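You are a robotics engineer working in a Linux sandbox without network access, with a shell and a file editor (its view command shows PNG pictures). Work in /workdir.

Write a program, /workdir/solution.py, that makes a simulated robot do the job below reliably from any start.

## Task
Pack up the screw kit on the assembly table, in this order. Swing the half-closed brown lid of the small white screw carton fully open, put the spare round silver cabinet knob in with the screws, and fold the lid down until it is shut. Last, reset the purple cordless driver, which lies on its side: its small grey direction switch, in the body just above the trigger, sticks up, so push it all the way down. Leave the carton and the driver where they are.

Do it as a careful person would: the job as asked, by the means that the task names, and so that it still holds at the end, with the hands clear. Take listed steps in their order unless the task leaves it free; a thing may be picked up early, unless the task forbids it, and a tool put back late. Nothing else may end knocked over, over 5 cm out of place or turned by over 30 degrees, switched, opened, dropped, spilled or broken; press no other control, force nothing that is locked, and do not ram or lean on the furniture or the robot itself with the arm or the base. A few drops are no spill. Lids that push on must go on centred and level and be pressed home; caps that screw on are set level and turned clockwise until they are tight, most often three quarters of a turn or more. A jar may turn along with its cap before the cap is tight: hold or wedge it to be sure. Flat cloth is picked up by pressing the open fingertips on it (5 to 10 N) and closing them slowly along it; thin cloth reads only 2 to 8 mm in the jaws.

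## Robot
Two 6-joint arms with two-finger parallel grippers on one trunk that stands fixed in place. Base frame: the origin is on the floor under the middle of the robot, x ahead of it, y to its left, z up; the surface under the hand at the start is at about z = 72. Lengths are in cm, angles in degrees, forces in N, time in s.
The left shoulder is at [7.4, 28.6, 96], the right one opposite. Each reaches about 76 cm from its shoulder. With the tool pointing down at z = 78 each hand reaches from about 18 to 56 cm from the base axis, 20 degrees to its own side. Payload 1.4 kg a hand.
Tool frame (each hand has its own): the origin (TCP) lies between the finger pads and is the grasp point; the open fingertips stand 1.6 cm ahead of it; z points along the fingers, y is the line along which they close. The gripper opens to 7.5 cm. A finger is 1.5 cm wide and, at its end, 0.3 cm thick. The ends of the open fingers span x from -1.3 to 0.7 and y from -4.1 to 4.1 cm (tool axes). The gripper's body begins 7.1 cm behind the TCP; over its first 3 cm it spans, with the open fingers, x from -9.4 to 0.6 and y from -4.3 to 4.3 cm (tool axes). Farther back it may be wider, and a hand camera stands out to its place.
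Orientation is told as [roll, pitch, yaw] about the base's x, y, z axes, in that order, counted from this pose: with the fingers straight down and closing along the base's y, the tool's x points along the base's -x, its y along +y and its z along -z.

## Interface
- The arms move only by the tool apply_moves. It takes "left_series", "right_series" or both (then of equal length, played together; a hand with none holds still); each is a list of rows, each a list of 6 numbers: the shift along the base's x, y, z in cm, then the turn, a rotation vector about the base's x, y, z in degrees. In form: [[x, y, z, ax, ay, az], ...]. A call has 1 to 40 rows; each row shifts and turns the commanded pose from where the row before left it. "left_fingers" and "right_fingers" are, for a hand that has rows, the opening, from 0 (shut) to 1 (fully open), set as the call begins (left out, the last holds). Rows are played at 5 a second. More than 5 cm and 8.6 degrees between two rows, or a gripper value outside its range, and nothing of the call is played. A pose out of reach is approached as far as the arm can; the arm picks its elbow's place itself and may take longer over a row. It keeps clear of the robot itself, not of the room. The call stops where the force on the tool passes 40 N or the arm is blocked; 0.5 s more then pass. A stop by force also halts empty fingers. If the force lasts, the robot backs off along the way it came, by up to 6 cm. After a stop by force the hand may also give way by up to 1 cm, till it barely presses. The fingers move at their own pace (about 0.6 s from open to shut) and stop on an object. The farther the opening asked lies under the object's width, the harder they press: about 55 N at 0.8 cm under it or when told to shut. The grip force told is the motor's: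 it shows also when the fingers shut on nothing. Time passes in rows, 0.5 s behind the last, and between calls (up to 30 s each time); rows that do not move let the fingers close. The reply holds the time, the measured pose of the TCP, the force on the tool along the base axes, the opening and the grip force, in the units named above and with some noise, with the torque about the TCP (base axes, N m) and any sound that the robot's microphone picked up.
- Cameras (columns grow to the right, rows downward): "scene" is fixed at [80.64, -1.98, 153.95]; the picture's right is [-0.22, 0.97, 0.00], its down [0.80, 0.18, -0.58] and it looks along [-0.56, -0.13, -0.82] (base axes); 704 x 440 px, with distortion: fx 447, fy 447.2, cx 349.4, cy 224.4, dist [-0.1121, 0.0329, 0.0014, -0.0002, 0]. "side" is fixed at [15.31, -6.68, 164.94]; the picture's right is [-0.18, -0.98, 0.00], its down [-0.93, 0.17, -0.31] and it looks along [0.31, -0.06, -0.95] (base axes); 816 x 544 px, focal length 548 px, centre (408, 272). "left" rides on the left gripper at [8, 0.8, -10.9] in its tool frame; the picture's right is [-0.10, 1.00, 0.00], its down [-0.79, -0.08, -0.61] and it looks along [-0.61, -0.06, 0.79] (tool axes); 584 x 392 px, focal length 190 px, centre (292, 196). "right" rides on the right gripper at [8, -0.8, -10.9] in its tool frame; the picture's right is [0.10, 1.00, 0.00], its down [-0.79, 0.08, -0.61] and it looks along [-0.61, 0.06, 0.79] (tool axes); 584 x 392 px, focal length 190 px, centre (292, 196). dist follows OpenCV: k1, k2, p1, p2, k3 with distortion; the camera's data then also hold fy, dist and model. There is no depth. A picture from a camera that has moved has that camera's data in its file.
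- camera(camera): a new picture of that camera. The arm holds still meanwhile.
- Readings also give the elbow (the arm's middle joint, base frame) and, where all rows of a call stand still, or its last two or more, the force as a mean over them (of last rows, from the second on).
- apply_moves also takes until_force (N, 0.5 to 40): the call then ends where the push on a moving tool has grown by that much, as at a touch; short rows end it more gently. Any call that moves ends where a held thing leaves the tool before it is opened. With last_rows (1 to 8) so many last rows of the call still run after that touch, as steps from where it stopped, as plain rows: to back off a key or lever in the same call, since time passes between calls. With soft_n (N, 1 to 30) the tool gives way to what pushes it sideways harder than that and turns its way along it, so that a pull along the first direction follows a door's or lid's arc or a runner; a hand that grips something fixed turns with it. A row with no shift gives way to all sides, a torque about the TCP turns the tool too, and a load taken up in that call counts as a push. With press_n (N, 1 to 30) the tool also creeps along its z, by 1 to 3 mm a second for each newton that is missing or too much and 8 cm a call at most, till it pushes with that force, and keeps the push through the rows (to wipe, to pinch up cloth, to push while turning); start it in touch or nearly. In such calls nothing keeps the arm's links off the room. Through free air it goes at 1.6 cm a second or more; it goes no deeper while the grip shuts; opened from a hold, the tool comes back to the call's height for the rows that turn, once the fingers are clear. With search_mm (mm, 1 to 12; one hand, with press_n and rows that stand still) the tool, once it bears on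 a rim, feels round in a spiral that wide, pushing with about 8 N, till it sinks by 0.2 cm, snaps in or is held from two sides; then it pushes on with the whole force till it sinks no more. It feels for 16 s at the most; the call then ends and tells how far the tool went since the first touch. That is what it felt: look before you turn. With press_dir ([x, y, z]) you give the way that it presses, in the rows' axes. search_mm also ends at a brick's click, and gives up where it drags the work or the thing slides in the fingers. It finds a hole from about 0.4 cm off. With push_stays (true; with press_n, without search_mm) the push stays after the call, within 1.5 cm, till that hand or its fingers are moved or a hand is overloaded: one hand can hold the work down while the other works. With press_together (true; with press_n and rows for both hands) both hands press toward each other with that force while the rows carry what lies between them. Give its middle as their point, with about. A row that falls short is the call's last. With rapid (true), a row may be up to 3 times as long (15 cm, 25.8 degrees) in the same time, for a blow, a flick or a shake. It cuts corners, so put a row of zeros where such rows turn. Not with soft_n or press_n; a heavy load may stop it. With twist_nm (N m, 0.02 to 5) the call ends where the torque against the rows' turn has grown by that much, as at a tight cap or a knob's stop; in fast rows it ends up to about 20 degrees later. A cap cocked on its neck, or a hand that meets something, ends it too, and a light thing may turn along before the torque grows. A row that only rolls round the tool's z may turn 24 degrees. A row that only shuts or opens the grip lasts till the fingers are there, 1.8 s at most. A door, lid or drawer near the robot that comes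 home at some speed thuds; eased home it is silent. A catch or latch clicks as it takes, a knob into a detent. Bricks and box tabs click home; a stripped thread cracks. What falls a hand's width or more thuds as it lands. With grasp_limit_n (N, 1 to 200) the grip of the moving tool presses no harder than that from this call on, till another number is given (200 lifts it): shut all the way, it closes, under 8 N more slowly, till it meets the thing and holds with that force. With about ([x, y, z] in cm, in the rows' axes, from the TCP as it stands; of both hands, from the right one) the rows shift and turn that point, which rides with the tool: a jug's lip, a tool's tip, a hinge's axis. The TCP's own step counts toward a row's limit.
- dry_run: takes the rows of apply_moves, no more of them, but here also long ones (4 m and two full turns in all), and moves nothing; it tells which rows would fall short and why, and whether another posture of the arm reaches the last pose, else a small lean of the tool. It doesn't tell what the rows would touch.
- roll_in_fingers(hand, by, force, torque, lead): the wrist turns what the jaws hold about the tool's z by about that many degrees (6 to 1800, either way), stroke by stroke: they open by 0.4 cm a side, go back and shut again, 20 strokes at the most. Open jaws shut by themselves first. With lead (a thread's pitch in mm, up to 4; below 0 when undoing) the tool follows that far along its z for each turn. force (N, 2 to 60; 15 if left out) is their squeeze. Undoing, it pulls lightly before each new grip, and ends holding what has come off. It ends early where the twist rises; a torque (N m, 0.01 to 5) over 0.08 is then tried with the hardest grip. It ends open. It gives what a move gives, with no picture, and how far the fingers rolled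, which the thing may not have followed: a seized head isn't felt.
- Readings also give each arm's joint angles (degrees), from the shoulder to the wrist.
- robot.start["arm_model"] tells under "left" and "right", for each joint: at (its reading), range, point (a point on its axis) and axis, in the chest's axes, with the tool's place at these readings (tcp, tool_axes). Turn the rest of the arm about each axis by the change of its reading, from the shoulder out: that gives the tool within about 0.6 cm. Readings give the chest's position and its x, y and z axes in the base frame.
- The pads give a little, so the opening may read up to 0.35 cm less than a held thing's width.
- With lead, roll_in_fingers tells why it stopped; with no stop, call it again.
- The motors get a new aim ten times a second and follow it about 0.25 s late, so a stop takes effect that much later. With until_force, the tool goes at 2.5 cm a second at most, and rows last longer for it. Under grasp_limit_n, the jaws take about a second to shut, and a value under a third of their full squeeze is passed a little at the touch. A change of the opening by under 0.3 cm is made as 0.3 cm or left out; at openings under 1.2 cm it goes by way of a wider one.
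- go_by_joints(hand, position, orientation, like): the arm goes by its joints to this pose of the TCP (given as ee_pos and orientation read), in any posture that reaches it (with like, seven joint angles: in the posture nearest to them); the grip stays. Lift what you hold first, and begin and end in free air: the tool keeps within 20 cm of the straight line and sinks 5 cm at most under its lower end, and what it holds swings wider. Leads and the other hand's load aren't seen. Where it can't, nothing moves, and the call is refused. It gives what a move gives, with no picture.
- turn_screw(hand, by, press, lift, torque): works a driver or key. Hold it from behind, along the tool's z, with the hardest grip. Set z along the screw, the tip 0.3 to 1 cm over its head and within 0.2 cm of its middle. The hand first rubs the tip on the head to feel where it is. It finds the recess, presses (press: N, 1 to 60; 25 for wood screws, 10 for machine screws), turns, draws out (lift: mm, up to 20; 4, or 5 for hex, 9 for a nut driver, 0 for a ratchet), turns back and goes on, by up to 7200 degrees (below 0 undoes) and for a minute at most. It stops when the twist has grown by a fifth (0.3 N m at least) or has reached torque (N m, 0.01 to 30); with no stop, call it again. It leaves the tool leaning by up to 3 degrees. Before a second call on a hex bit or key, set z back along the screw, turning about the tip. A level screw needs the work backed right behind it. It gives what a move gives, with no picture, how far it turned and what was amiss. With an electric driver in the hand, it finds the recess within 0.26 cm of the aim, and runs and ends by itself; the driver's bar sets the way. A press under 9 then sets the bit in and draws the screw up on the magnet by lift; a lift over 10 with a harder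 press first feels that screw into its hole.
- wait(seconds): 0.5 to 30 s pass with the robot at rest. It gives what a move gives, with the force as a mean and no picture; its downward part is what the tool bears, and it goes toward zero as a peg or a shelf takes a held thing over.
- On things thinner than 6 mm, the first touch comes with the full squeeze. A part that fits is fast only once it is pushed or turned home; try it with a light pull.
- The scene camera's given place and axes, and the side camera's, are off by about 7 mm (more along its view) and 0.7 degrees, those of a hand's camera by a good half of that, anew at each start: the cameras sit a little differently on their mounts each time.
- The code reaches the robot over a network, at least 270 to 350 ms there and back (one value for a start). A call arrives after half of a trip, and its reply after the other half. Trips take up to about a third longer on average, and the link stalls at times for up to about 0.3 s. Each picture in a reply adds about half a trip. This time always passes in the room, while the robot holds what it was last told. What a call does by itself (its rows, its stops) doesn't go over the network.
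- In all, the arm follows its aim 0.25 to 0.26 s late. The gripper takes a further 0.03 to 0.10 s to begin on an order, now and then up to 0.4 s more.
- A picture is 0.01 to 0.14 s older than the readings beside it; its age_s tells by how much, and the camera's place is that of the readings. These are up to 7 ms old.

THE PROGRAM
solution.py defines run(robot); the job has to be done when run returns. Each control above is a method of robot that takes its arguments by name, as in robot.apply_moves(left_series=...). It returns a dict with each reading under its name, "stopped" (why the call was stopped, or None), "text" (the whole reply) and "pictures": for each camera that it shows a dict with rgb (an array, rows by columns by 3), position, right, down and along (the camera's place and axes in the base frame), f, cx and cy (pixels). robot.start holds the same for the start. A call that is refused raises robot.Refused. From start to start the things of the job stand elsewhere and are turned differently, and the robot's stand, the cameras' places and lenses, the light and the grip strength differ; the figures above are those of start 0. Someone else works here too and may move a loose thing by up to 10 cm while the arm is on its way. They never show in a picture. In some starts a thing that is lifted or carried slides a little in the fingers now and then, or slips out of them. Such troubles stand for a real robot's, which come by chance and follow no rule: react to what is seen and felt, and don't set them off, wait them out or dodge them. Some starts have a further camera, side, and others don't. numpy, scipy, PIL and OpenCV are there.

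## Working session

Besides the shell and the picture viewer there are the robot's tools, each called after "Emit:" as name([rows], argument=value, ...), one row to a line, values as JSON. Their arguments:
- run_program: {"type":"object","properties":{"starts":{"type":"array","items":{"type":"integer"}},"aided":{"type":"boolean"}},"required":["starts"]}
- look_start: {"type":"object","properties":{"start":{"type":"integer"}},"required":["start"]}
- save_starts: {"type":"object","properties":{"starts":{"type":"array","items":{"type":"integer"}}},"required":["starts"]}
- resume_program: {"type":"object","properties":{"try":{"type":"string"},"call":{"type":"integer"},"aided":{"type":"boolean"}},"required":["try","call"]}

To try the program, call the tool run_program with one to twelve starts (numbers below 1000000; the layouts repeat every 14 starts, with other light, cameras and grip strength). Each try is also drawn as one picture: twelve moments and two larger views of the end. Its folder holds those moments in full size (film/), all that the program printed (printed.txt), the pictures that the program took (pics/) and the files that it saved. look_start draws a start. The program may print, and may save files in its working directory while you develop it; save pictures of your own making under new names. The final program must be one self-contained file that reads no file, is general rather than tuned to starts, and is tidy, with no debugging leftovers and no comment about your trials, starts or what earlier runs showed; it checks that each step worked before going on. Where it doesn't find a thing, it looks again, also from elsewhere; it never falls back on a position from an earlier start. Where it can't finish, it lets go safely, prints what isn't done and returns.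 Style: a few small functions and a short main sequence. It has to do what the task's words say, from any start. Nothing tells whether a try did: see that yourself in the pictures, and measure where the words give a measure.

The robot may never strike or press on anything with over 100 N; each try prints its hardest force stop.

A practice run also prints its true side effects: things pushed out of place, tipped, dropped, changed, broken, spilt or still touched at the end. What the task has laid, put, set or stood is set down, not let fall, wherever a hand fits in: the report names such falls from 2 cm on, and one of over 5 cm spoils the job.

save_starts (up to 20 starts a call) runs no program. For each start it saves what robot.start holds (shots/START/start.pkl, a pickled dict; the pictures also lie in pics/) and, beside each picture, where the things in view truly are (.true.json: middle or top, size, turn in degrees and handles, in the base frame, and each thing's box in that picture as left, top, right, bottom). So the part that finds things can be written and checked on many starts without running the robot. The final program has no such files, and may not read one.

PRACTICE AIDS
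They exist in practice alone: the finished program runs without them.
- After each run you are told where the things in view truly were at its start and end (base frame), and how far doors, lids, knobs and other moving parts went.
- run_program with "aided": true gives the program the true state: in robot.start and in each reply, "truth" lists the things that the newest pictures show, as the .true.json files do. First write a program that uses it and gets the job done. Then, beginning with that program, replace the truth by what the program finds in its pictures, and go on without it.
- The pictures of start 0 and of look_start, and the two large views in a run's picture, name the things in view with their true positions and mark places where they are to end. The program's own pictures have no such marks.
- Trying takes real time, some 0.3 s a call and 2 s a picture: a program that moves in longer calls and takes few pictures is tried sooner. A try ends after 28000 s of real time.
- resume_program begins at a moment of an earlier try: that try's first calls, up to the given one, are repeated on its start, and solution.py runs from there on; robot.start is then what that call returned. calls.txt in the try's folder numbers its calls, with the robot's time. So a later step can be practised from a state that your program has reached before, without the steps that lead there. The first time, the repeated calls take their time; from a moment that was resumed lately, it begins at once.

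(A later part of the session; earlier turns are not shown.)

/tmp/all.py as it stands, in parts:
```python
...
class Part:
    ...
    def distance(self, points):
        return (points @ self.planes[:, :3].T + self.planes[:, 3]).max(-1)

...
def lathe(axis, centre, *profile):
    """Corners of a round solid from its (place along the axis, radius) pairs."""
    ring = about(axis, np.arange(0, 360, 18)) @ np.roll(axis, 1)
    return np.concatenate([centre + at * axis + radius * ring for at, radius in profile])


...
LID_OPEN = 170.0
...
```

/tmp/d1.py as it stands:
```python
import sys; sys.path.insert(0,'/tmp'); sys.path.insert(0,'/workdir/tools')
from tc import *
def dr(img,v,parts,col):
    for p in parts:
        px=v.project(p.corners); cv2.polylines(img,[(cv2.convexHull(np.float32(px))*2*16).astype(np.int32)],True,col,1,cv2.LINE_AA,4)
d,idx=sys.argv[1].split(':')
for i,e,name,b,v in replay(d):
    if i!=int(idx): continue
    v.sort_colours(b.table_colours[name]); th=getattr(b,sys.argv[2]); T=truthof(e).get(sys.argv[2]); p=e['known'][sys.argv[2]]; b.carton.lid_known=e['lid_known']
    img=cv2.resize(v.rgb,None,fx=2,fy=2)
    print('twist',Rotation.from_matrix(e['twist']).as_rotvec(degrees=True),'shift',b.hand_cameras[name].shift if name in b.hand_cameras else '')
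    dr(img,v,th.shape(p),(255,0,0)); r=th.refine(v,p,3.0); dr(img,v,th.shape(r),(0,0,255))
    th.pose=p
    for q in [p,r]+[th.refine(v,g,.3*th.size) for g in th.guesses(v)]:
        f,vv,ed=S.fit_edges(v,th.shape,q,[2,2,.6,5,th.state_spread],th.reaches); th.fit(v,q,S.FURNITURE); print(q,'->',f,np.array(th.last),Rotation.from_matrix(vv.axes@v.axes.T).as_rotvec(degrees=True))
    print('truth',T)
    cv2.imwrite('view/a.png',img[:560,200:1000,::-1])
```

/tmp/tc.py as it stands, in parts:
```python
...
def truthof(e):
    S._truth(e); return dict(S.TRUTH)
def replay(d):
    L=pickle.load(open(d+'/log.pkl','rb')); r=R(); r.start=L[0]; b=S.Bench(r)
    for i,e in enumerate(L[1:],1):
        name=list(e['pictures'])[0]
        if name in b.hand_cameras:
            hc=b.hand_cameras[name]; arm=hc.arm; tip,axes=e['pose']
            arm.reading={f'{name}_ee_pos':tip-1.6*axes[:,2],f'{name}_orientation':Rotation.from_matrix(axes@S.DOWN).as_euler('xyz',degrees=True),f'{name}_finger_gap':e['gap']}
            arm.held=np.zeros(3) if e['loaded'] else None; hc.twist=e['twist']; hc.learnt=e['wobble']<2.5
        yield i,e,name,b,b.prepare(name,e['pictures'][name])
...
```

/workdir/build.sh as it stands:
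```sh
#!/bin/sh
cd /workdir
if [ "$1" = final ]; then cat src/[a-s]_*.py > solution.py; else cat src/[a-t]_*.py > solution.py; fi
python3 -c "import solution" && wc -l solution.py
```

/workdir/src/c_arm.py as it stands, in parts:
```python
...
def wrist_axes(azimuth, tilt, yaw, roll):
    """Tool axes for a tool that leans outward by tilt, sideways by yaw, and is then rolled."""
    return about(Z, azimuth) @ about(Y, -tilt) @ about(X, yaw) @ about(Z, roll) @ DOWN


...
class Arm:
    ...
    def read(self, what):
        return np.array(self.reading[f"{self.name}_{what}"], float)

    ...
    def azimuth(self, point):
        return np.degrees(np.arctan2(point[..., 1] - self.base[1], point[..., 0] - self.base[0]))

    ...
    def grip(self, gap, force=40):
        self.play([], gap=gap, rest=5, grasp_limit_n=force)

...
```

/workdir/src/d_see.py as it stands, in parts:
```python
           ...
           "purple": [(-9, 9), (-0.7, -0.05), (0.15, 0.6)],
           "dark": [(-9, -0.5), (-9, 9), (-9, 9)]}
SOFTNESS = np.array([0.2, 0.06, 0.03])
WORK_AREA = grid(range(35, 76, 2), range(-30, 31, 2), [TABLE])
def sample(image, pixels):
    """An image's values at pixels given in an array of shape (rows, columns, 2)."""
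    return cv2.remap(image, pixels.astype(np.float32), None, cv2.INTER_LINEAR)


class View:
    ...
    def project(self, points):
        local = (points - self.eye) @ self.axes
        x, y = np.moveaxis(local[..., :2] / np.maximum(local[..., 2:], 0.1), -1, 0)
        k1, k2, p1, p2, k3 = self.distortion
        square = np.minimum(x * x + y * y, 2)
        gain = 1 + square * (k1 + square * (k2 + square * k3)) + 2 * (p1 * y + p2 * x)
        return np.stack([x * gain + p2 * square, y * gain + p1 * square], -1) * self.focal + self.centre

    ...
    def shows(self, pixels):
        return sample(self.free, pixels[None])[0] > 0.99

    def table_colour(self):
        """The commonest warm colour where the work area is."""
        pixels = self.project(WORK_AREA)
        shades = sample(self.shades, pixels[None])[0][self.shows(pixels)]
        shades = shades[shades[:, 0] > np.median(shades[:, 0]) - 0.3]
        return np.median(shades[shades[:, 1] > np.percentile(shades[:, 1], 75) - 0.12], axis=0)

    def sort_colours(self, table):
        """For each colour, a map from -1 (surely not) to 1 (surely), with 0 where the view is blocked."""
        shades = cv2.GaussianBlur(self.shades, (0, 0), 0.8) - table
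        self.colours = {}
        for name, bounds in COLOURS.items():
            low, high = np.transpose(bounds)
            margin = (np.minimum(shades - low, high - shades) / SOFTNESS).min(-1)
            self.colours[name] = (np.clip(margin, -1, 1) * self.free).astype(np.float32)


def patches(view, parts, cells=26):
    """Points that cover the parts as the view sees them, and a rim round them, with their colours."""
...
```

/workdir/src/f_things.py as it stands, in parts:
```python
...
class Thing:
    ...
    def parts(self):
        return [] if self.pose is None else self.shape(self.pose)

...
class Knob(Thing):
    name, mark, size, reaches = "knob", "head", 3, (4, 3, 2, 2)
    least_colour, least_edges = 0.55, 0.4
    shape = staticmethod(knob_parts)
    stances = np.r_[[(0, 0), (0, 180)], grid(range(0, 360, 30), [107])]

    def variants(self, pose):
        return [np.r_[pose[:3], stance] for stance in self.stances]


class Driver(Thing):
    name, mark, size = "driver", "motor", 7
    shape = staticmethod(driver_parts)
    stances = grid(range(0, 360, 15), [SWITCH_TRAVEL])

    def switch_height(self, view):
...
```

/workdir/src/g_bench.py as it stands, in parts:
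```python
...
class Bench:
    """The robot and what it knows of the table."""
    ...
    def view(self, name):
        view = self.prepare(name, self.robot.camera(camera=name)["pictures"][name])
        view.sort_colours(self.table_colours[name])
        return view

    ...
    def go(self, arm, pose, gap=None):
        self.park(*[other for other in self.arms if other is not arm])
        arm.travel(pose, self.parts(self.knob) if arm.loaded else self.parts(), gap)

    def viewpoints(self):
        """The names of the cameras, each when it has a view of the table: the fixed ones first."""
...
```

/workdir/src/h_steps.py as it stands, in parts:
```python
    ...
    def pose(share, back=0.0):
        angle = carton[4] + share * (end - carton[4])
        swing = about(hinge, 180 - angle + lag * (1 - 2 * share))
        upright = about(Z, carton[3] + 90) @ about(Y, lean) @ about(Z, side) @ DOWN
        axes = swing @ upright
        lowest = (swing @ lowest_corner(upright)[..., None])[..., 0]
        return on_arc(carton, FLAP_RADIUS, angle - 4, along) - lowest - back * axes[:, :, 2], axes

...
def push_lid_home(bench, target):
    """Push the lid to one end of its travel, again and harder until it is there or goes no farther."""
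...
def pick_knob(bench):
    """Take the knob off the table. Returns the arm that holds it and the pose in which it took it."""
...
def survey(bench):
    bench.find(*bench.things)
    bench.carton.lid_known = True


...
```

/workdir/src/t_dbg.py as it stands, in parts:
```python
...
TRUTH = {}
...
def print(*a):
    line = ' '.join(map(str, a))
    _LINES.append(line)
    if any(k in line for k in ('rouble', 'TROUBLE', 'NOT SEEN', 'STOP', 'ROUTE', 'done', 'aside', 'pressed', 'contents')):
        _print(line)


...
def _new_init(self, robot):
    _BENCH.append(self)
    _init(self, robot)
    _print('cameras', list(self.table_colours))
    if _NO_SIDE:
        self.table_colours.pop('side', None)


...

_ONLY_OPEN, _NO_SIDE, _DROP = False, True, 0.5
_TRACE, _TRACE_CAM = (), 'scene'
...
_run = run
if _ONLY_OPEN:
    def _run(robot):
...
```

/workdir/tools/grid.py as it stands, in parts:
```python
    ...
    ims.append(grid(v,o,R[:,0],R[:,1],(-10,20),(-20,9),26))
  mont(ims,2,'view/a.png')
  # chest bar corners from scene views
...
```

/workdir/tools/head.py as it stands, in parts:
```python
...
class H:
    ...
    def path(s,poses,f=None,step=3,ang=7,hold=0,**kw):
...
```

Emit:
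run_program(starts=[103,108,11,100], aided=true)

```text
start 103: the program ran to its end; ended at 1261 s after 268 calls; force stops 0; side effects: stray knob was dropped, not set down; cabinet knob was let fall 15 cm into its place; picture: runs/022_start103/film.png
truly, at the start (base frame, cm): carton lid middle [45.6, -9.6, 83.1], turned to 39.8 degrees (shut 0.0, open 170.0); cabinet knob middle [57.6, 3.2, 73.3], turned -168.0 degrees; open screw carton middle [45.5, -10.4, 75.7], turned 84.0 degrees; cordless driver direction switch middle [62.2, -16.0, 75.5], slid to 0.8 (shut 0.0, open 0.8); carcass screw middle [43.4, -11.0, 72.8], turned 86.0 degrees; carcass screw middle [47.5, -11.6, 72.8], turned 90.0 degrees; carcass screw middle [45.5, -9.0, 72.8], turned 82.0 degrees; carcass screw middle [50.0, -9.9, 72.8], turned 91.0 degrees; battery pack middle [59.0, -29.7, 75.7], turned -18.0 degrees; cordless driver middle [63.5, -19.2, 75.2], turned -18.0 degrees; battery release button middle [64.5, -31.7, 75.7], turned to -0.0 degrees (shut 0.0, open 10.0); cordless driver trigger middle [64.4, -18.3, 75.1], slid to -0.0 (shut 0.0, open 0.8)
truly, at the end (base frame, cm): carton lid middle [46.3, 0.8, 80.6], turned to 170.0 degrees (shut 0.0, open 170.0); cabinet knob middle [45.3, 12.1, 73.3], turned -127.0 degrees; open screw carton middle [45.8, -9.6, 75.7], turned 87.0 degrees; cordless driver direction switch middle [62.2, -16.0, 75.5], slid to 0.8 (shut 0.0, open 0.8)
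truly, parts that move: carton lid turns from 0 (shut) to 170 (open) degrees: 39.8 at the start, 39.8 to 170 on the way, 170 at the end; cordless driver direction switch slides from 0 (shut) to 8 (open) mm: 8 at the start, 8 to 8 on the way, 8 at the end; battery release button turns from 0 (shut) to 10 (open) degrees: -0 at the start, -0 to -0 on the way, -0 at the end; cordless driver trigger slides from 0 (shut) to 8 (open) mm: -0 at the start, -0 to -0 on the way, -0 at the end; cordless driver chuck turns from 0 (shut) to 360 (open) degrees: -0 at the start, -0 to -0 on the way, -0 at the end
ay in its place.
  #47 left knob NOT SEEN [0.75 0.56 0.07]
  #48 scene knob NOT SEEN [1.   0.34 0.38]
  #49 right knob NOT SEEN [1.   0.45 0.56]
  #50 left driver NOT SEEN [0.18 0.37 0.76]
  #50 left knob NOT SEEN [0.86 0.56 0.  ]
  #51 right knob NOT SEEN [1.   0.5  0.68]
  #52 left carton NOT SEEN [0.19 0.4  0.76]
  #52 left driver NOT SEEN [0. 0. 0.]
  #52 left knob NOT SEEN [0.82 0.53 0.22]
  #54 left knob NOT SEEN [0.86 0.53 0.32]
  #55 scene knob NOT SEEN [1.   0.4  0.35]
  #56 right knob NOT SEEN [1.   0.46 0.6 ]
  #57 left driver NOT SEEN [0.18 0.38 0.85]
  #57 left knob NOT SEEN [0.86 0.56 0.  ]
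  #58 right knob NOT SEEN [0.85 0.54 0.17]
  #59 left carton NOT SEEN [0.17 0.36 0.65]
  #59 left driver NOT SEEN [0. 0. 0.]
  #59 left knob NOT SEEN [0.79 0.55 0.25]
  #60 right knob NOT SEEN [1.   0.47 0.  ]
  #61 left knob NOT SEEN [0.75 0.62 0.48]
  #63 left knob NOT SEEN [1.   0.44 0.25]
  #64 scene knob NOT SEEN [1.   0.4  0.43]
  #65 right knob NOT SEEN [1.   0.44 0.33]
  #66 left driver NOT SEEN [0.16 0.33 0.86]
  #66 left knob NOT SEEN [0.86 0.53 0.38]
  #67 right knob NOT SEEN [0.84 0.53 0.12]
  #68 left carton NOT SEEN [0.18 0.42 0.98]
  #68 left driver NOT SEEN [0. 0. 0.]
  #68 left knob NOT SEEN [0.88 0.53 0.33]
  #69 right knob NOT SEEN [1.   0.47 0.  ]
Trouble: the knob does not stay in its place.
  #75 left knob NOT SEEN [0.86 0.52 0.4 ]
  #76 scene knob NOT SEEN [1.   0.35 0.42]
  #77 right knob NOT SEEN [1.   0.44 0.55]
  #78 left driver NOT SEEN [0.13 0.27 0.93]
  #78 left knob NOT SEEN [0.91 0.47 0.22]
  #79 right knob NOT SEEN [1.   0.47 0.65]
  #80 left carton NOT SEEN [0.19 0.42 0.99]
  #80 left driver NOT SEEN [0. 0. 0.]
  #80 left knob NOT SEEN [1.   0.41 0.26]
  #81 right knob NOT SEEN [1.   0.46 0.  ]
  #84 left knob NOT SEEN [0.98 0.41 0.26]
  #85 scene knob NOT SEEN [1.   0.39 0.27]
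  #86 right knob NOT SEEN [1.   0.34 0.58]
  #87 left driver NOT SEEN [0.13 0.29 0.9 ]
  #87 left knob NOT SEEN [0.89 0.54 0.  ]
  #88 right knob NOT SEEN [1.   0.49 0.7 ]
  #89 left carton NOT SEEN [0.16 0.35 0.64]
  #89 left driver NOT SEEN [0. 0. 0.]
  #89 left knob NOT SEEN [0.88 0.56 0.  ]
  #90 right knob NOT SEEN [1.   0.47 0.  ]
  #91 left knob NOT SEEN [0.77 0.64 0.67]
  #93 left knob NOT SEEN [1.   0.45 0.26]
  #94 scene knob NOT SEEN [1.   0.39 0.27]
  #96 right knob NOT SEEN [0.82 0.55 0.23]
  #97 scene knob NOT SEEN [1.   0.4  0.35]
Trouble: the knob does not stay in its place.
Not done: put the knob in, shut the lid, reset the switch.

start 108: the program ran to its end; ended at 313 s after 106 calls; force stops 0; side effects: none; picture: runs/022_start108/film.png
truly, at the start (base frame, cm): carton lid middle [42.3, -6.7, 83.1], turned to 39.8 degrees (shut 0.0, open 170.0); cabinet knob middle [59.6, 13.3, 73.3], turned -138.0 degrees; open screw carton middle [43.1, -6.9, 75.7], turned 168.0 degrees; cordless driver direction switch middle [62.2, -16.0, 75.5], slid to 0.8 (shut 0.0, open 0.8); carcass screw middle [41.8, -6.8, 72.8], turned 166.0 degrees; carcass screw middle [43.2, -2.4, 72.8], turned 175.0 degrees; battery pack middle [59.0, -29.7, 75.7], turned -18.0 degrees; cordless driver middle [63.5, -19.2, 75.2], turned -18.0 degrees; cordless driver trigger middle [64.4, -18.3, 75.1], slid to -0.0 (shut 0.0, open 0.8)
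truly, at the end (base frame, cm): carton lid middle [42.7, -6.2, 79.6], turned to -0.0 degrees (shut 0.0, open 170.0); cabinet knob middle [41.1, -6.8, 74.1], turned -100.0 degrees; open screw carton middle [42.3, -6.2, 75.7], turned 170.0 degrees; cordless driver direction switch middle [62.2, -16.0, 74.7], slid to -0.0 (shut 0.0, open 0.8)
truly, parts that move: carton lid turns from 0 (shut) to 170 (open) degrees: 39.8 at the start, -0 to 170 on the way, -0 at the end; cordless driver direction switch slides from 0 (shut) to 8 (open) mm: 8 at the start, 0 to 8 on the way, -0 at the end; cordless driver trigger slides from 0 (shut) to 8 (open) mm: -0 at the start, -0 to -0 on the way, -0 at the end; cordless driver chuck turns from 0 (shut) to 360 (open) degrees: -0 at the start, -0 to -0 on the way, -0 at the end; battery release button turns from 0 (shut) to 10 (open) degrees: -0 at the start, -0 to -0 on the way, -0 at the end
cameras ['scene', 'right', 'left', 'side']
  #1 scene carton NOT SEEN []
Trouble: the left hand was held up on its way.
   contents 0.4
   contents 0.4
   contents 1.4422205101855958
   pressed [ 0.46  0.5  -0.25] [-7. -3. 12.]
All done.

start 11: the program ran to its end; ended at 783 s after 164 calls; force stops 0; side effects: stray knob was dropped, not set down; cabinet knob was let fall 13 cm into its place; picture: runs/022_start11/film.png
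truly, at the start (base frame, cm): carton lid middle [44.9, -11.9, 83.1], turned to 39.8 degrees (shut 0.0, open 170.0); cabinet knob middle [46.5, 8.3, 73.3], turned 146.0 degrees; open screw carton middle [44.1, -12.1, 75.7], turned 11.0 degrees; cordless driver direction switch middle [62.2, -16.0, 75.5], slid to 0.8 (shut 0.0, open 0.8); carcass screw middle [41.9, -8.2, 72.8], turned 18.0 degrees; carcass screw middle [42.8, -10.3, 72.8], turned 13.0 degrees; carcass screw middle [45.9, -16.2, 72.8], turned 19.0 degrees; carcass screw middle [45.4, -11.7, 72.8], turned 9.0 degrees; battery pack middle [59.0, -29.8, 75.7], turned -18.0 degrees
truly, at the end (base frame, cm): carton lid middle [55.6, -9.8, 80.6], turned to 170.0 degrees (shut 0.0, open 170.0); cabinet knob middle [57.1, -4.2, 73.3], turned 129.0 degrees; open screw carton middle [45.4, -11.9, 75.7], turned 11.0 degrees; cordless driver direction switch middle [62.2, -16.0, 75.5], slid to 0.8 (shut 0.0, open 0.8)
truly, parts that move: carton lid turns from 0 (shut) to 170 (open) degrees: 39.8 at the start, 39.8 to 170 on the way, 170 at the end; cordless driver direction switch slides from 0 (shut) to 8 (open) mm: 8 at the start, 8 to 8 on the way, 8 at the end; cordless driver trigger slides from 0 (shut) to 8 (open) mm: -0 at the start, -0 to -0 on the way, -0 at the end; battery release button turns from 0 (shut) to 10 (open) degrees: -0 at the start, -0 to -0 on the way, -0 at the end; cordless driver chuck turns from 0 (shut) to 360 (open) degrees: -0 at the start, -0 to -0 on the way, -0 at the end
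driver NOT SEEN [0.28 0.14 0.09]
  STOP left stopped in row 2 (left hand): the held thing left the tool; the commanded pose is now the measured one | []
Trouble: the left hand was held up on its way.
   contents 0.6000000000000001
   contents 0.4
  #12 scene knob NOT SEEN [1.   0.33 0.4 ]
  #13 right driver NOT SEEN [0.7  0.02 0.2 ]
  #14 left knob NOT SEEN [1.   0.16 0.19]
  #15 scene knob NOT SEEN [1.   0.33 0.41]
  #16 right driver NOT SEEN [ 0.79 -0.01  0.22]
  #17 left knob NOT SEEN [1.   0.17 0.2 ]
  #18 scene knob NOT SEEN [1.   0.37 0.33]
  #19 right driver NOT SEEN [0.75 0.   0.21]
  #20 left knob NOT SEEN [1.   0.18 0.2 ]
  #21 scene knob NOT SEEN [0.79 0.49 0.26]
  #22 right driver NOT SEEN [0.75 0.03 0.16]
  #23 left knob NOT SEEN [1.   0.17 0.19]
  #24 scene knob NOT SEEN [0.75 0.43 0.4 ]
  #25 right driver NOT SEEN [ 0.79 -0.02  0.19]
  #26 left knob NOT SEEN [0.82 0.45 0.14]
  #27 scene knob NOT SEEN [0.7  0.47 0.33]
  #28 right driver NOT SEEN [0.73 0.03 0.12]
Trouble: the knob does not stay in its place.
  #31 left knob NOT SEEN [1.   0.17 0.19]
  #32 scene knob NOT SEEN [1.   0.34 0.4 ]
  #33 right driver NOT SEEN [ 0.77 -0.    0.15]
  #34 left knob NOT SEEN [0.77 0.41 0.17]
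  #35 scene knob NOT SEEN [0.81 0.49 0.24]
  #36 right driver NOT SEEN [0.76 0.04 0.15]
  #37 left knob NOT SEEN [1.   0.17 0.19]
  #38 scene knob NOT SEEN [1.   0.34 0.4 ]
  #39 right driver NOT SEEN [0.75 0.06 0.22]
  #40 left knob NOT SEEN [1.   0.18 0.21]
  #41 scene knob NOT SEEN [1.   0.34 0.4 ]
  #42 right driver NOT SEEN [0.75 0.05 0.13]
  #43 left knob NOT SEEN [1.   0.17 0.19]
  #44 scene knob NOT SEEN [1.   0.34 0.4 ]
  #45 right driver NOT SEEN [0.74 0.05 0.25]
Trouble: the knob does not stay in its place.
  #48 left knob NOT SEEN [1.   0.15 0.19]
  #49 scene knob NOT SEEN [0.77 0.49 0.27]
  #50 right driver NOT SEEN [ 0.77 -0.    0.18]
  #51 left knob NOT SEEN [1.   0.16 0.19]
  #52 scene knob NOT SEEN [1.   0.33 0.4 ]
  #53 right driver NOT SEEN [0.73 0.05 0.23]
  #54 left knob NOT SEEN [0.82 0.47 0.11]
  #55 scene knob NOT SEEN [1.   0.29 0.4 ]
  #56 right driver NOT SEEN [ 0.77 -0.01  0.21]
  #57 left knob NOT SEEN [0.82 0.46 0.17]
  #58 scene knob NOT SEEN [1.   0.31 0.4 ]
  #59 right driver NOT SEEN [ 0.78 -0.01  0.18]
  #60 left knob NOT SEEN [1.   0.18 0.44]
  #61 scene knob NOT SEEN [1.   0.33 0.4 ]
  #62 right driver NOT SEEN [0.77 0.02 0.19]
Trouble: the knob does not stay in its place.
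Not done: put the knob in, shut the lid, reset the switch.

start 100: the program ran to its end; ended at 280 s after 100 calls; force stops 0; side effects: none; picture: runs/022_start100/film.png
truly, at the start (base frame, cm): carton lid middle [39.0, 1.0, 83.1], turned to 39.8 degrees (shut 0.0, open 170.0); cabinet knob middle [60.0, 14.6, 73.3], turned 123.0 degrees; open screw carton middle [38.8, 1.8, 75.7], turned -76.0 degrees; carcass screw middle [36.5, 2.3, 72.8], turned -70.0 degrees; carcass screw middle [34.8, -0.1, 72.8], turned -69.0 degrees; carcass screw middle [40.6, 3.1, 72.8], turned -74.0 degrees; carcass screw middle [42.6, 4.1, 72.8], turned -70.0 degrees; carcass screw middle [39.3, 0.6, 72.8], turned -78.0 degrees; battery pack middle [59.0, -29.7, 75.7], turned -18.0 degrees; cordless driver middle [63.5, -19.2, 75.2], turned -18.0 degrees; cordless driver trigger middle [64.4, -18.3, 75.1], slid to -0.0 (shut 0.0, open 0.8)
truly, at the end (base frame, cm): carton lid middle [38.5, 2.2, 79.6], turned to -0.0 degrees (shut 0.0, open 170.0); cabinet knob middle [37.9, 4.3, 74.0], turned 180.0 degrees; open screw carton middle [38.6, 1.8, 75.7], turned -77.0 degrees; cordless driver direction switch middle [62.2, -16.0, 74.7], slid to -0.0 (shut 0.0, open 0.8)
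truly, parts that move: carton lid turns from 0 (shut) to 170 (open) degrees: 39.8 at the start, -0 to 170 on the way, -0 at the end; cordless driver trigger slides from 0 (shut) to 8 (open) mm: -0 at the start, -0 to -0 on the way, -0 at the end; cordless driver direction switch slides from 0 (shut) to 8 (open) mm: 8 at the start, -0 to 8 on the way, -0 at the end; battery release button turns from 0 (shut) to 10 (open) degrees: -0 at the start, -0 to -0 on the way, -0 at the end; cordless driver chuck turns from 0 (shut) to 360 (open) degrees: -0 at the start, -0 to -0 on the way, -0 at the end
cameras ['scene', 'right', 'left', 'side']
Trouble: the left hand was held up on its way.
   contents 0.4
   contents 0.4
   contents 1.4560219778561037
   pressed [-0.07  0.03  0.04] [-2.  0. 13.]
All done.
```

```bash
cd /workdir && grep knob runs/022_start103/debug.txt | grep -v "NOT SEEN" | cut -c1-100 | head -24; echo; grep -v "NOT SEEN" runs/022_start11/debug.txt | grep "#" | cut -c1-110 | head -24; cat > /tmp/sh.py <<'E'
import sys; sys.path.insert(0,'/tmp')
from tc import *
tiles=[]
for a in sys.argv[1:]:
    d,idx=a.split(':'); idx=list(map(int,idx.split(','))); L=pickle.load(open(d+'/log.pkl','rb'))
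    for i,e,name,b,v in replay(d):
        if i>max(idx): break
        if i not in idx: continue
        img=v.rgb.copy(); nxt=L[min(i+1,len(L)-1)]['known']['knob']; T=truthof(e).get('knob')
        if nxt is not None: cv2.circle(img,v.project(nxt[:3]+[0,0,1.3]).astype(int).tolist(),16,(255,0,0),1)
        if T is not None: cv2.circle(img,v.project(T[:3]+[0,0,1.3]).astype(int).tolist(),20,(0,200,0),1)
        cv2.putText(img,f'{i} {name}',(5,20),0,.7,(255,0,0),2); tiles.append(cv2.resize(img,(584,392)))
while len(tiles)%2: tiles.append(tiles[0]*0)
cv2.imwrite('view/a.png',np.vstack([np.hstack(tiles[i:i+2]) for i in range(0,len(tiles),2)])[...,::-1])
E
```

```text
  #1 scene knob [57.8  2.  72.   2.  -0. ] c0.70 e0.88 err [ 0.2 -1.2 -0.   2.  -0. ]
pack_knob 49.8
pick_knob 49.8
  #6 left knob [57.8  3.2 71.8  3.7  0. ] c0.78 e0.77 err [ 0.2  0.  -0.2  3.7  0. ]
pack_knob 106.6
knob_packed 106.6
  #19 right knob [ 45.9  12.5  72.  123.7 107. ] c0.63 e0.65 err [  0.6   0.4   1.3 123.7  -0. ]
pick_knob 249.2
  #22 right knob [ 27.8 -10.   72.   -3.8 180. ] c0.60 e0.52 err [-17.5 -22.1   1.3  -3.8  73. ]
  #25 right knob [ 27.9  -9.9  72.   -4.1 180. ] c0.60 e0.42 err [-17.4 -22.    1.3  -4.1  73. ]
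  #33 left knob [ 25.    6.5  72.1  -4.  180. ] c0.56 e0.59 err [-20.3  -5.6   1.4  -4.   73. ]
  #43 right knob [ 25.3   6.3  72.   -4.5 180. ] c0.57 e0.47 err [-20.   -5.8   1.3  -4.5  73. ]
  #44 right knob [ 25.2  -2.7  72.2   0.2 180. ] c0.57 e0.42 err [-20.1 -14.8   1.5   0.2  73. ]
Trouble: the knob does not stay in its place.
pack_knob 594.6
pick_knob 594.6
  #53 right knob [ 26.3  -5.9  72.1   2.1 180. ] c0.60 e0.41 err [-19.  -18.    1.4   2.1  73. ]
  #62 left knob [ 25.   34.   72.   60.1 107. ] c0.65 e0.42 err [-20.3  21.9   1.3  60.1   0. ]
  #70 left knob [ 25.    6.3  72.   -4.4 180. ] c0.55 e0.41 err [-20.3  -5.8   1.3  -4.4  73. ]
  #71 left knob [ 46.9  14.2  71.6 140.4 107. ] c0.58 e0.60 err [  1.6   2.1   0.9 140.4  -0. ]
  #72 left knob [ 24.9   9.2  72.  181.8 107. ] c0.63 e0.42 err [ -20.4   -2.9    1.3 -178.2   -0. ]
Trouble: the knob does not stay in its place.
pack_knob 968.2
pick_knob 968.2

  #1 scene carton [ 46.4 -11.9  72.1 190.8  39.9] c0.74 e0.91 err [ 2.3  0.2  0.1 -0.2  0.1]
  #1 scene driver [ 63.7 -17.1  72.4 341.5   0.8] c0.79 e0.94 err [ 1.5 -1.1  0.4 -0.5 -0. ]
  #2 right carton [ 44.5 -11.8  72.1 186.9  37.6] c0.87 e0.82 err [ 0.4  0.3  0.1 -4.1 -2.2]
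  #2 right driver [ 62.5 -16.8  72.1 338.2   0.8] c0.66 e0.82 err [ 0.3 -0.8  0.1 -3.8 -0. ]
  #3 left knob [47.4  7.1 71.9 -4.3 -0. ] c0.71 e0.70 err [ 0.9 -1.2 -0.1 -4.3 -0. ]
  #4 right carton [ 45.1 -12.1  72.4 188.2  37.6] c0.77 e0.82 err [ 1.   0.   0.4 -2.8 -2.2]
  #5 right carton [ 45.6 -12.   71.9 187.9 169.7] c0.62 e0.82 err [ 0.2 -0.1 -0.1 -3.1 -0.3]
  #6 left carton [ 46.1 -14.   72.3 195.8 170. ] c0.56 e0.68 err [ 0.7 -2.1  0.3  4.8 -0. ]
  #7 left knob [46.9  7.6 71.4  1.9 -0. ] c0.84 e0.77 err [ 0.4 -0.7 -0.6  1.9 -0. ]
  #8 scene carton [ 47.4 -12.3  72.  191.  169.5] c0.65 e0.90 err [ 2.  -0.4  0.   0.  -0.5]
  #8 scene driver [ 63.7 -16.9  72.3 341.5   0.8] c0.62 e0.89 err [ 1.5 -0.9  0.3 -0.5 -0. ]
  #9 right carton [ 45.5 -11.8  71.9 189.4 170.2] c0.63 e0.82 err [ 0.1  0.1 -0.1 -1.6  0.2]
  #10 right carton [ 45.5 -11.4  72.1 188.2 170. ] c0.58 e0.79 err [ 0.1  0.5  0.1 -2.8  0. ]
  #11 left carton [ 45.8 -13.7  72.6 195.  170. ] c0.49 e0.68 err [ 0.4 -1.8  0.6  4.   0. ]
  #12 scene carton [ 47.1 -12.3  72.  191.2 170. ] c0.64 e0.90 err [ 1.7 -0.4  0.   0.2  0. ]
  #12 scene driver [ 63.5 -16.9  72.3 341.5   0.8] c0.63 e0.89 err [ 1.3 -0.9  0.3 -0.5 -0. ]
  #13 right carton [ 45.6 -11.9  72.1 189.5 170. ] c0.60 e0.85 err [ 0.2  0.   0.1 -1.5 -0. ]
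  #13 right knob [58.  -4.9 71.9  4.2 -0. ] c0.62 e0.56 err [ 0.9 -0.7 -0.1  4.2 -0. ]
  #15 scene carton [ 46.9 -12.   72.1 191.  170. ] c0.66 e0.91 err [ 1.5 -0.1  0.1 -0.  -0. ]
  #15 scene driver [ 63.4 -16.9  72.4 341.5   0.8] c0.62 e0.88 err [ 1.2 -0.9  0.4 -0.5 -0. ]
  #16 right carton [ 45.6 -11.9  71.9 190.1 170. ] c0.58 e0.84 err [ 0.2 -0.  -0.1 -0.9 -0. ]
  #16 right knob [57.9 -4.9 71.9  4.5 -0. ] c0.67 e0.52 err [ 0.8 -0.7 -0.1  4.5 -0. ]
  #18 scene carton [ 47.  -12.   72.1 191.  170. ] c0.67 e0.88 err [ 1.6 -0.1  0.1 -0.  -0. ]
  #18 scene driver [ 63.3 -17.   72.4 341.5   0.8] c0.63 e0.88 err [ 1.1 -1.   0.4 -0.5 -0. ]
```

```bash
cd /workdir && python3 /tmp/sh.py runs/022_start103:19,21,22,33 runs/022_start11:13,14
```

```text
cameras ['scene', 'right', 'left', 'side']
cameras ['scene', 'right', 'left', 'side']
```

View /workdir/view/a.png

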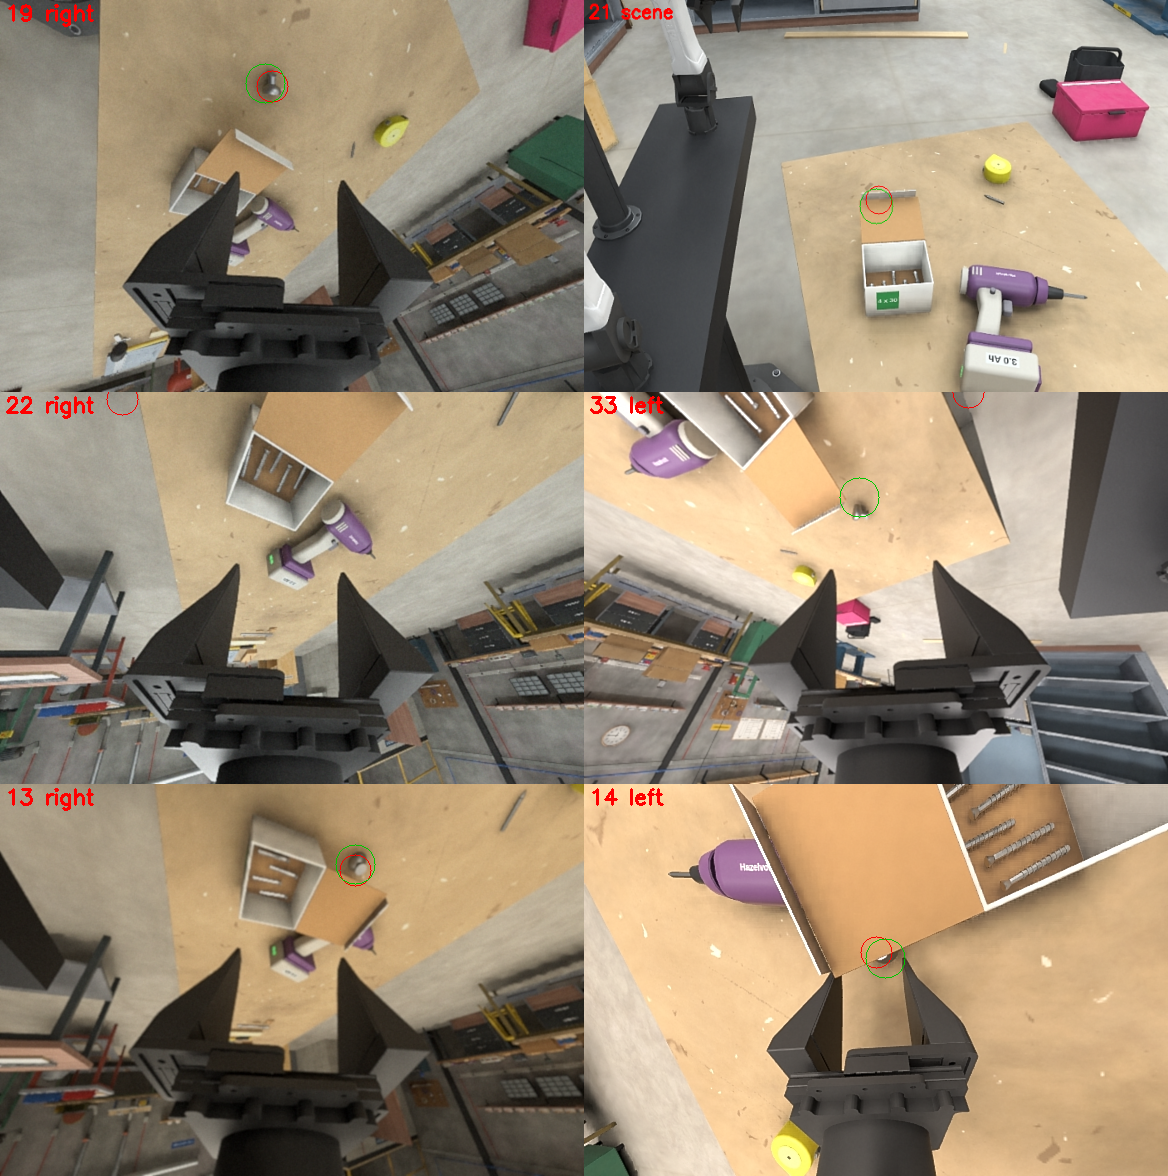

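```bash
cd /workdir && sed -i "s/    _print('cameras', list(self.table_colours))/    print('cameras', list(self.table_colours))/" src/t_dbg.py && ./build.sh >/dev/null; grep -n "#20\|#19\|#18\|#17\|#16" runs/022_start103/debug.txt | cut -c1-120; python3 /tmp/d1.py runs/022_start103:20 knob | tail -8
```

```text
38:  #16 right carton [ 46.   -9.1  72.1 267.4 168.7] c0.68 e0.89 err [ 0.2  0.5  0.1  0.4 -1.3]
39:  #16 right driver [ 62.4 -15.9  72.1 341.4   0.8] c0.61 e0.89 err [ 0.2  0.1  0.1 -0.6 -0. ]
40:  #16 right knob NOT SEEN [1.   0.38 0.54]
41:  #17 left carton [ 47.2  -8.9  72.  271.5 168.7] c0.64 e0.82 err [ 1.4  0.7  0.   4.5 -1.3]
42:  #17 left driver [ 63.2 -14.7  72.1 343.6   0.8] c0.56 e0.74 err [ 1.   1.3  0.1  1.6 -0. ]
43:  #17 left knob NOT SEEN [1.   0.38 0.4 ]
44:  #18 left carton [ 46.5  -9.3  71.8 270.4 168.7] c0.69 e0.78 err [ 0.7  0.3 -0.2  3.4 -1.3]
45:  #18 left driver [ 62.7 -15.   72.3 344.1   0.8] c0.74 e0.93 err [ 0.5  1.   0.3  2.1 -0. ]
46:  #18 left knob NOT SEEN [0.71 0.58 0.15]
47:  #19 right carton [ 46.1  -8.7  72.3 267.9 168.7] c0.72 e0.95 err [ 0.3  0.9  0.3  0.9 -1.3]
48:  #19 right driver [ 62.5 -15.1  72.2 342.5   0.8] c0.57 e0.80 err [ 0.3  0.9  0.2  0.5 -0. ]
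49:  #19 right knob [ 45.9  12.5  72.  123.7 107. ] c0.63 e0.65 err [  0.6   0.4   1.3 123.7  -0. ]
51:  #20 left knob NOT SEEN [1.   0.27 0.31]
twist [ 0.14 -1.59  0.26] shift [-0.07 -0.54  0.24]
[ 45.88  12.48  72.01 123.69 107.  ] -> [ 45.92  11.9   71.82 122.69 107.  ] [1.  0.2 0.4] [-0.36 -0.19  0.16]
[ 45.22  12.57  70.81 244.   107.  ] -> [ 45.21  12.43  71.63 244.2  107.  ] [1.   0.54 0.36] [-0.05  0.11 -0.03]
[ 25.25   8.96  72.    -2.   180.  ] -> [ 25.57   8.8   72.14  -2.61 180.  ] [0.9  0.47 0.21] [ 0.01 -0.77  0.02]
[ 56.21   3.82  72.    94.   107.  ] -> [ 56.29   3.67  71.9   92.6  107.  ] [1.   0.28 0.33] [-0.84 -0.14  0.24]
[ 38.43   3.99  72.    90.   107.  ] -> [ 38.51   3.78  71.87  88.37 107.  ] [1.   0.27 0.31] [-0.83  0.31  0.22]
truth [ 45.3  12.1  70.7   0.  107. ]
```

View /workdir/view/a.png

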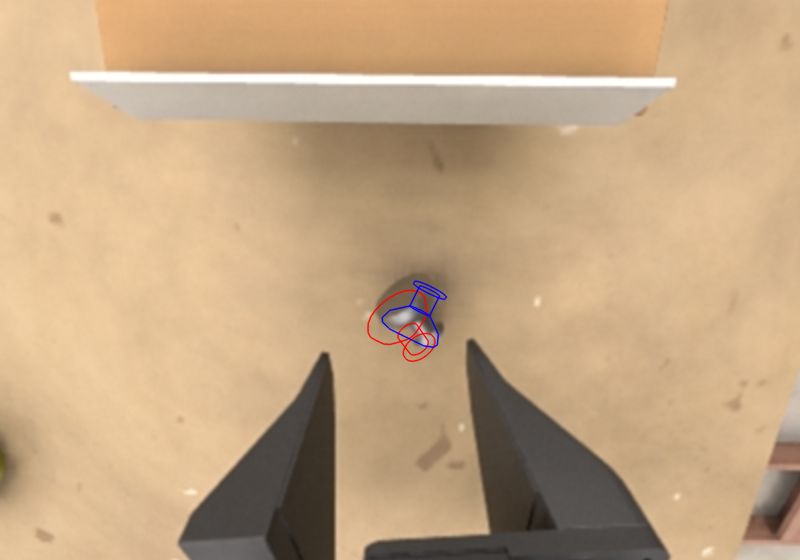

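```bash
cd /workdir && cat > /tmp/kz.py <<'E'
import sys; sys.path.insert(0,'/tmp')
from tc import *
tiles=[]
for a in sys.argv[1:]:
    d,idx=a.split(':'); idx=list(map(int,idx.split(',')))
    for i,e,name,b,v in replay(d):
        if i>max(idx): break
        if i not in idx: continue
        v.sort_colours(b.table_colours[name]); T=truthof(e).get('knob'); c,r=v.project(np.r_[T[:2],73.3]).astype(int)
        m=(np.dstack([np.clip(v.colours[k],0,1) for k in('dark','table','steel')])*255).astype(np.uint8)
        w=v.shades[...,1]-b.table_colours[name][1]; w=np.dstack([np.clip(128+w*400,0,255).astype(np.uint8)]*3)
        tiles.append(np.vstack([cv2.resize(np.pad(x,((40,40),(40,40),(0,0)))[r+10:r+70,c+10:c+70],(200,200),interpolation=cv2.INTER_CUBIC) for x in (v.rgb,m,w)]))
cv2.imwrite('view/a.png',np.hstack(tiles)[...,::-1])
E
python3 /tmp/kz.py runs/022_start103:17,18,19,20,33,71 | grep -v cameras
```

```text
(no output)
```

View /workdir/view/a.png

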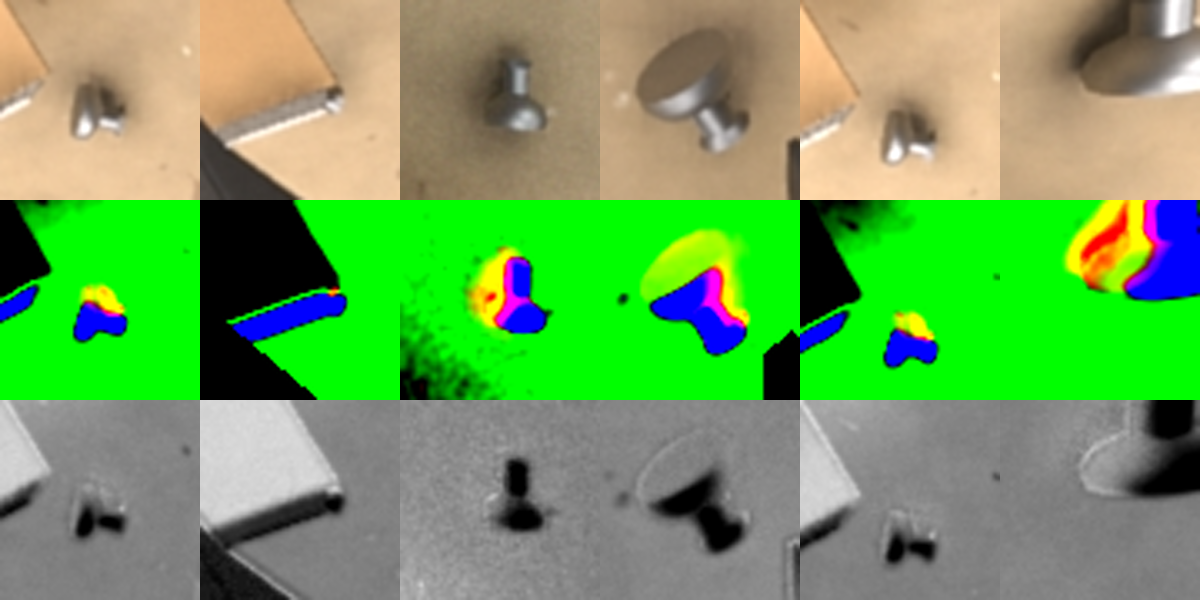

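```bash
cd /workdir && python3 - <<'E'
import pickle
L=pickle.load(open('runs/022_start103/log.pkl','rb'))
for i in (6,20):
    print([t for t in L[i]['truth'] if t['name']=='cabinet knob'])
E
python3 - <<'E'
import sys; sys.path.insert(0,'/tmp')
from tc import *
for i,e,name,b,v in replay('runs/022_start103'):
    if i==20:
        px=v.project(np.array([45.3,12.1,73.3])); print(px, v.project(np.array([45.3+np.cos(np.radians(-127)),12.1+np.sin(np.radians(-127)),73.3]))-px, v.project(np.array([45.3+np.cos(np.radians(143)),12.1+np.sin(np.radians(143)),73.3]))-px); break
E
```

```text
[{'name': 'cabinet knob', 'centre': [57.6, 3.2, 73.3], 'size': [3.2, 3.2, 2.7], 'yaw': -168.0, 'tilt': 0, 'foot_top_z': [72.0, 74.7]}]
[{'name': 'cabinet knob', 'centre': [45.3, 12.1, 73.3], 'size': [3.2, 3.2, 2.7], 'yaw': -127.0, 'tilt': 107, 'foot_top_z': [70.7, 75.8]}]
[307.26 158.35] [ 6.73 -8.1 ] [7.85 6.15]
```

```bash
cd /workdir && python3 - <<'E'
s=open('src/d_see.py').read()
s=s.replace("""        shades = cv2.GaussianBlur(self.shades, (0, 0), 0.8) - table
        self.colours = {}
""","""        shades = cv2.GaussianBlur(self.shades, (0, 0), 0.8) - table
        spots = self.on_work_area(shades)
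        bare = spots[(np.abs(spots[:, 1:]) < 0.08).all(1), 0]
        shades[..., 0] -= np.percentile(bare, 60) if len(bare) > 20 else 0
        self.colours = {}
""")
s=s.replace("""            self.colours[name] = (np.clip(margin, -1, 1) * self.free).astype(np.float32)
""","""            self.colours[name] = (np.clip(margin, -1, 1) * self.free).astype(np.float32)
        # Steel that mirrors the table looks like shaded table, so shade does not speak against steel.
        self.colours["steel"] = np.maximum(self.colours["steel"], np.minimum(self.colours["dark"], 0))
""")
s=s.replace('''    def table_colour(self):
        """The commonest warm colour where the work area is."""
        pixels = self.project(WORK_AREA)
        shades = sample(self.shades, pixels[None])[0][self.shows(pixels)]
''','''    def on_work_area(self, image):
        pixels = self.project(WORK_AREA)
        return sample(image, pixels[None])[0][self.shows(pixels)]

    def table_colour(self):
        """The commonest warm colour where the work area is."""
        shades = self.on_work_area(self.shades)
''')
s=s.replace('"dark": [(-9, -0.5)','"dark": [(-9, -0.4)')
open('src/d_see.py','w').write(s)

s=open('src/t_dbg.py').read()
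s=s.replace("_ONLY_OPEN, _NO_SIDE, _DROP = False, True, 0.5","_ONLY_OPEN, _NO_SIDE, _DROP, _COLLECT = False, False, 0, True")
s=s.replace("if _ONLY_OPEN:","""if _COLLECT:
    def _run(robot):
        b = Bench(robot)
        survey(b)
        push_lid_home(b, LID_OPEN)
        rng = np.random.default_rng(int(b.knob.pose[0] * 1000))
        for k in range(4):
            try:
                arm = pick_knob(b)
                print('pressed: picked', k, arm.gap, b.knob.pose)
            except Trouble as e:
                print('TROUBLE', e)
                return
            while True:
                spot = np.r_[rng.uniform(42, 64), rng.uniform(-5, 24), 72]
                if min(p.distance(spot + 6 * Z) for p in b.parts(b.knob)[2:]) > 8:
                    break
            b.go(arm, (spot + 9 * Z, wrist_axes(arm.azimuth(spot), rng.uniform(30, 50), rng.uniform(-40, 40), rng.uniform(-90, 90))))
            arm.grip(6)
            arm.held = None
            for n, name in enumerate(b.viewpoints()):
                b.view(name)
                if 'knob' in TRUTH:
                    b.knob.pose = np.r_[TRUTH['knob'][:2], 72, 0, TRUTH['knob'][4]]
                if n > 5:
                    break
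if _ONLY_OPEN:""")
open('src/t_dbg.py','w').write(s)

s=open('src/f_things.py').read()
s=s.replace("least_colour, least_edges = 0.55, 0.4","least_colour, least_edges = 0.45, 0.3")
s=s.replace('''        return [np.r_[pose[:3], stance] for stance in self.stances]
''','''        return [np.r_[pose[:3], stance] for stance in self.stances]

    def fit(self, view, pose, others):
        """Any grey spot is much like a knob, so it also has to have table round it."""
        sighting = super().fit(view, pose, others)
        around = sighting and sighting.view.project(sighting.pose[:3] + lathe(Z, 0, (1, 3), (1, 4)))[None]
        return sighting if sighting and sample(view.colours["table"], around).mean() > 0.1 else None
''')
open('src/f_things.py','w').write(s)
E
./build.sh
```

```text
1461 solution.py
```

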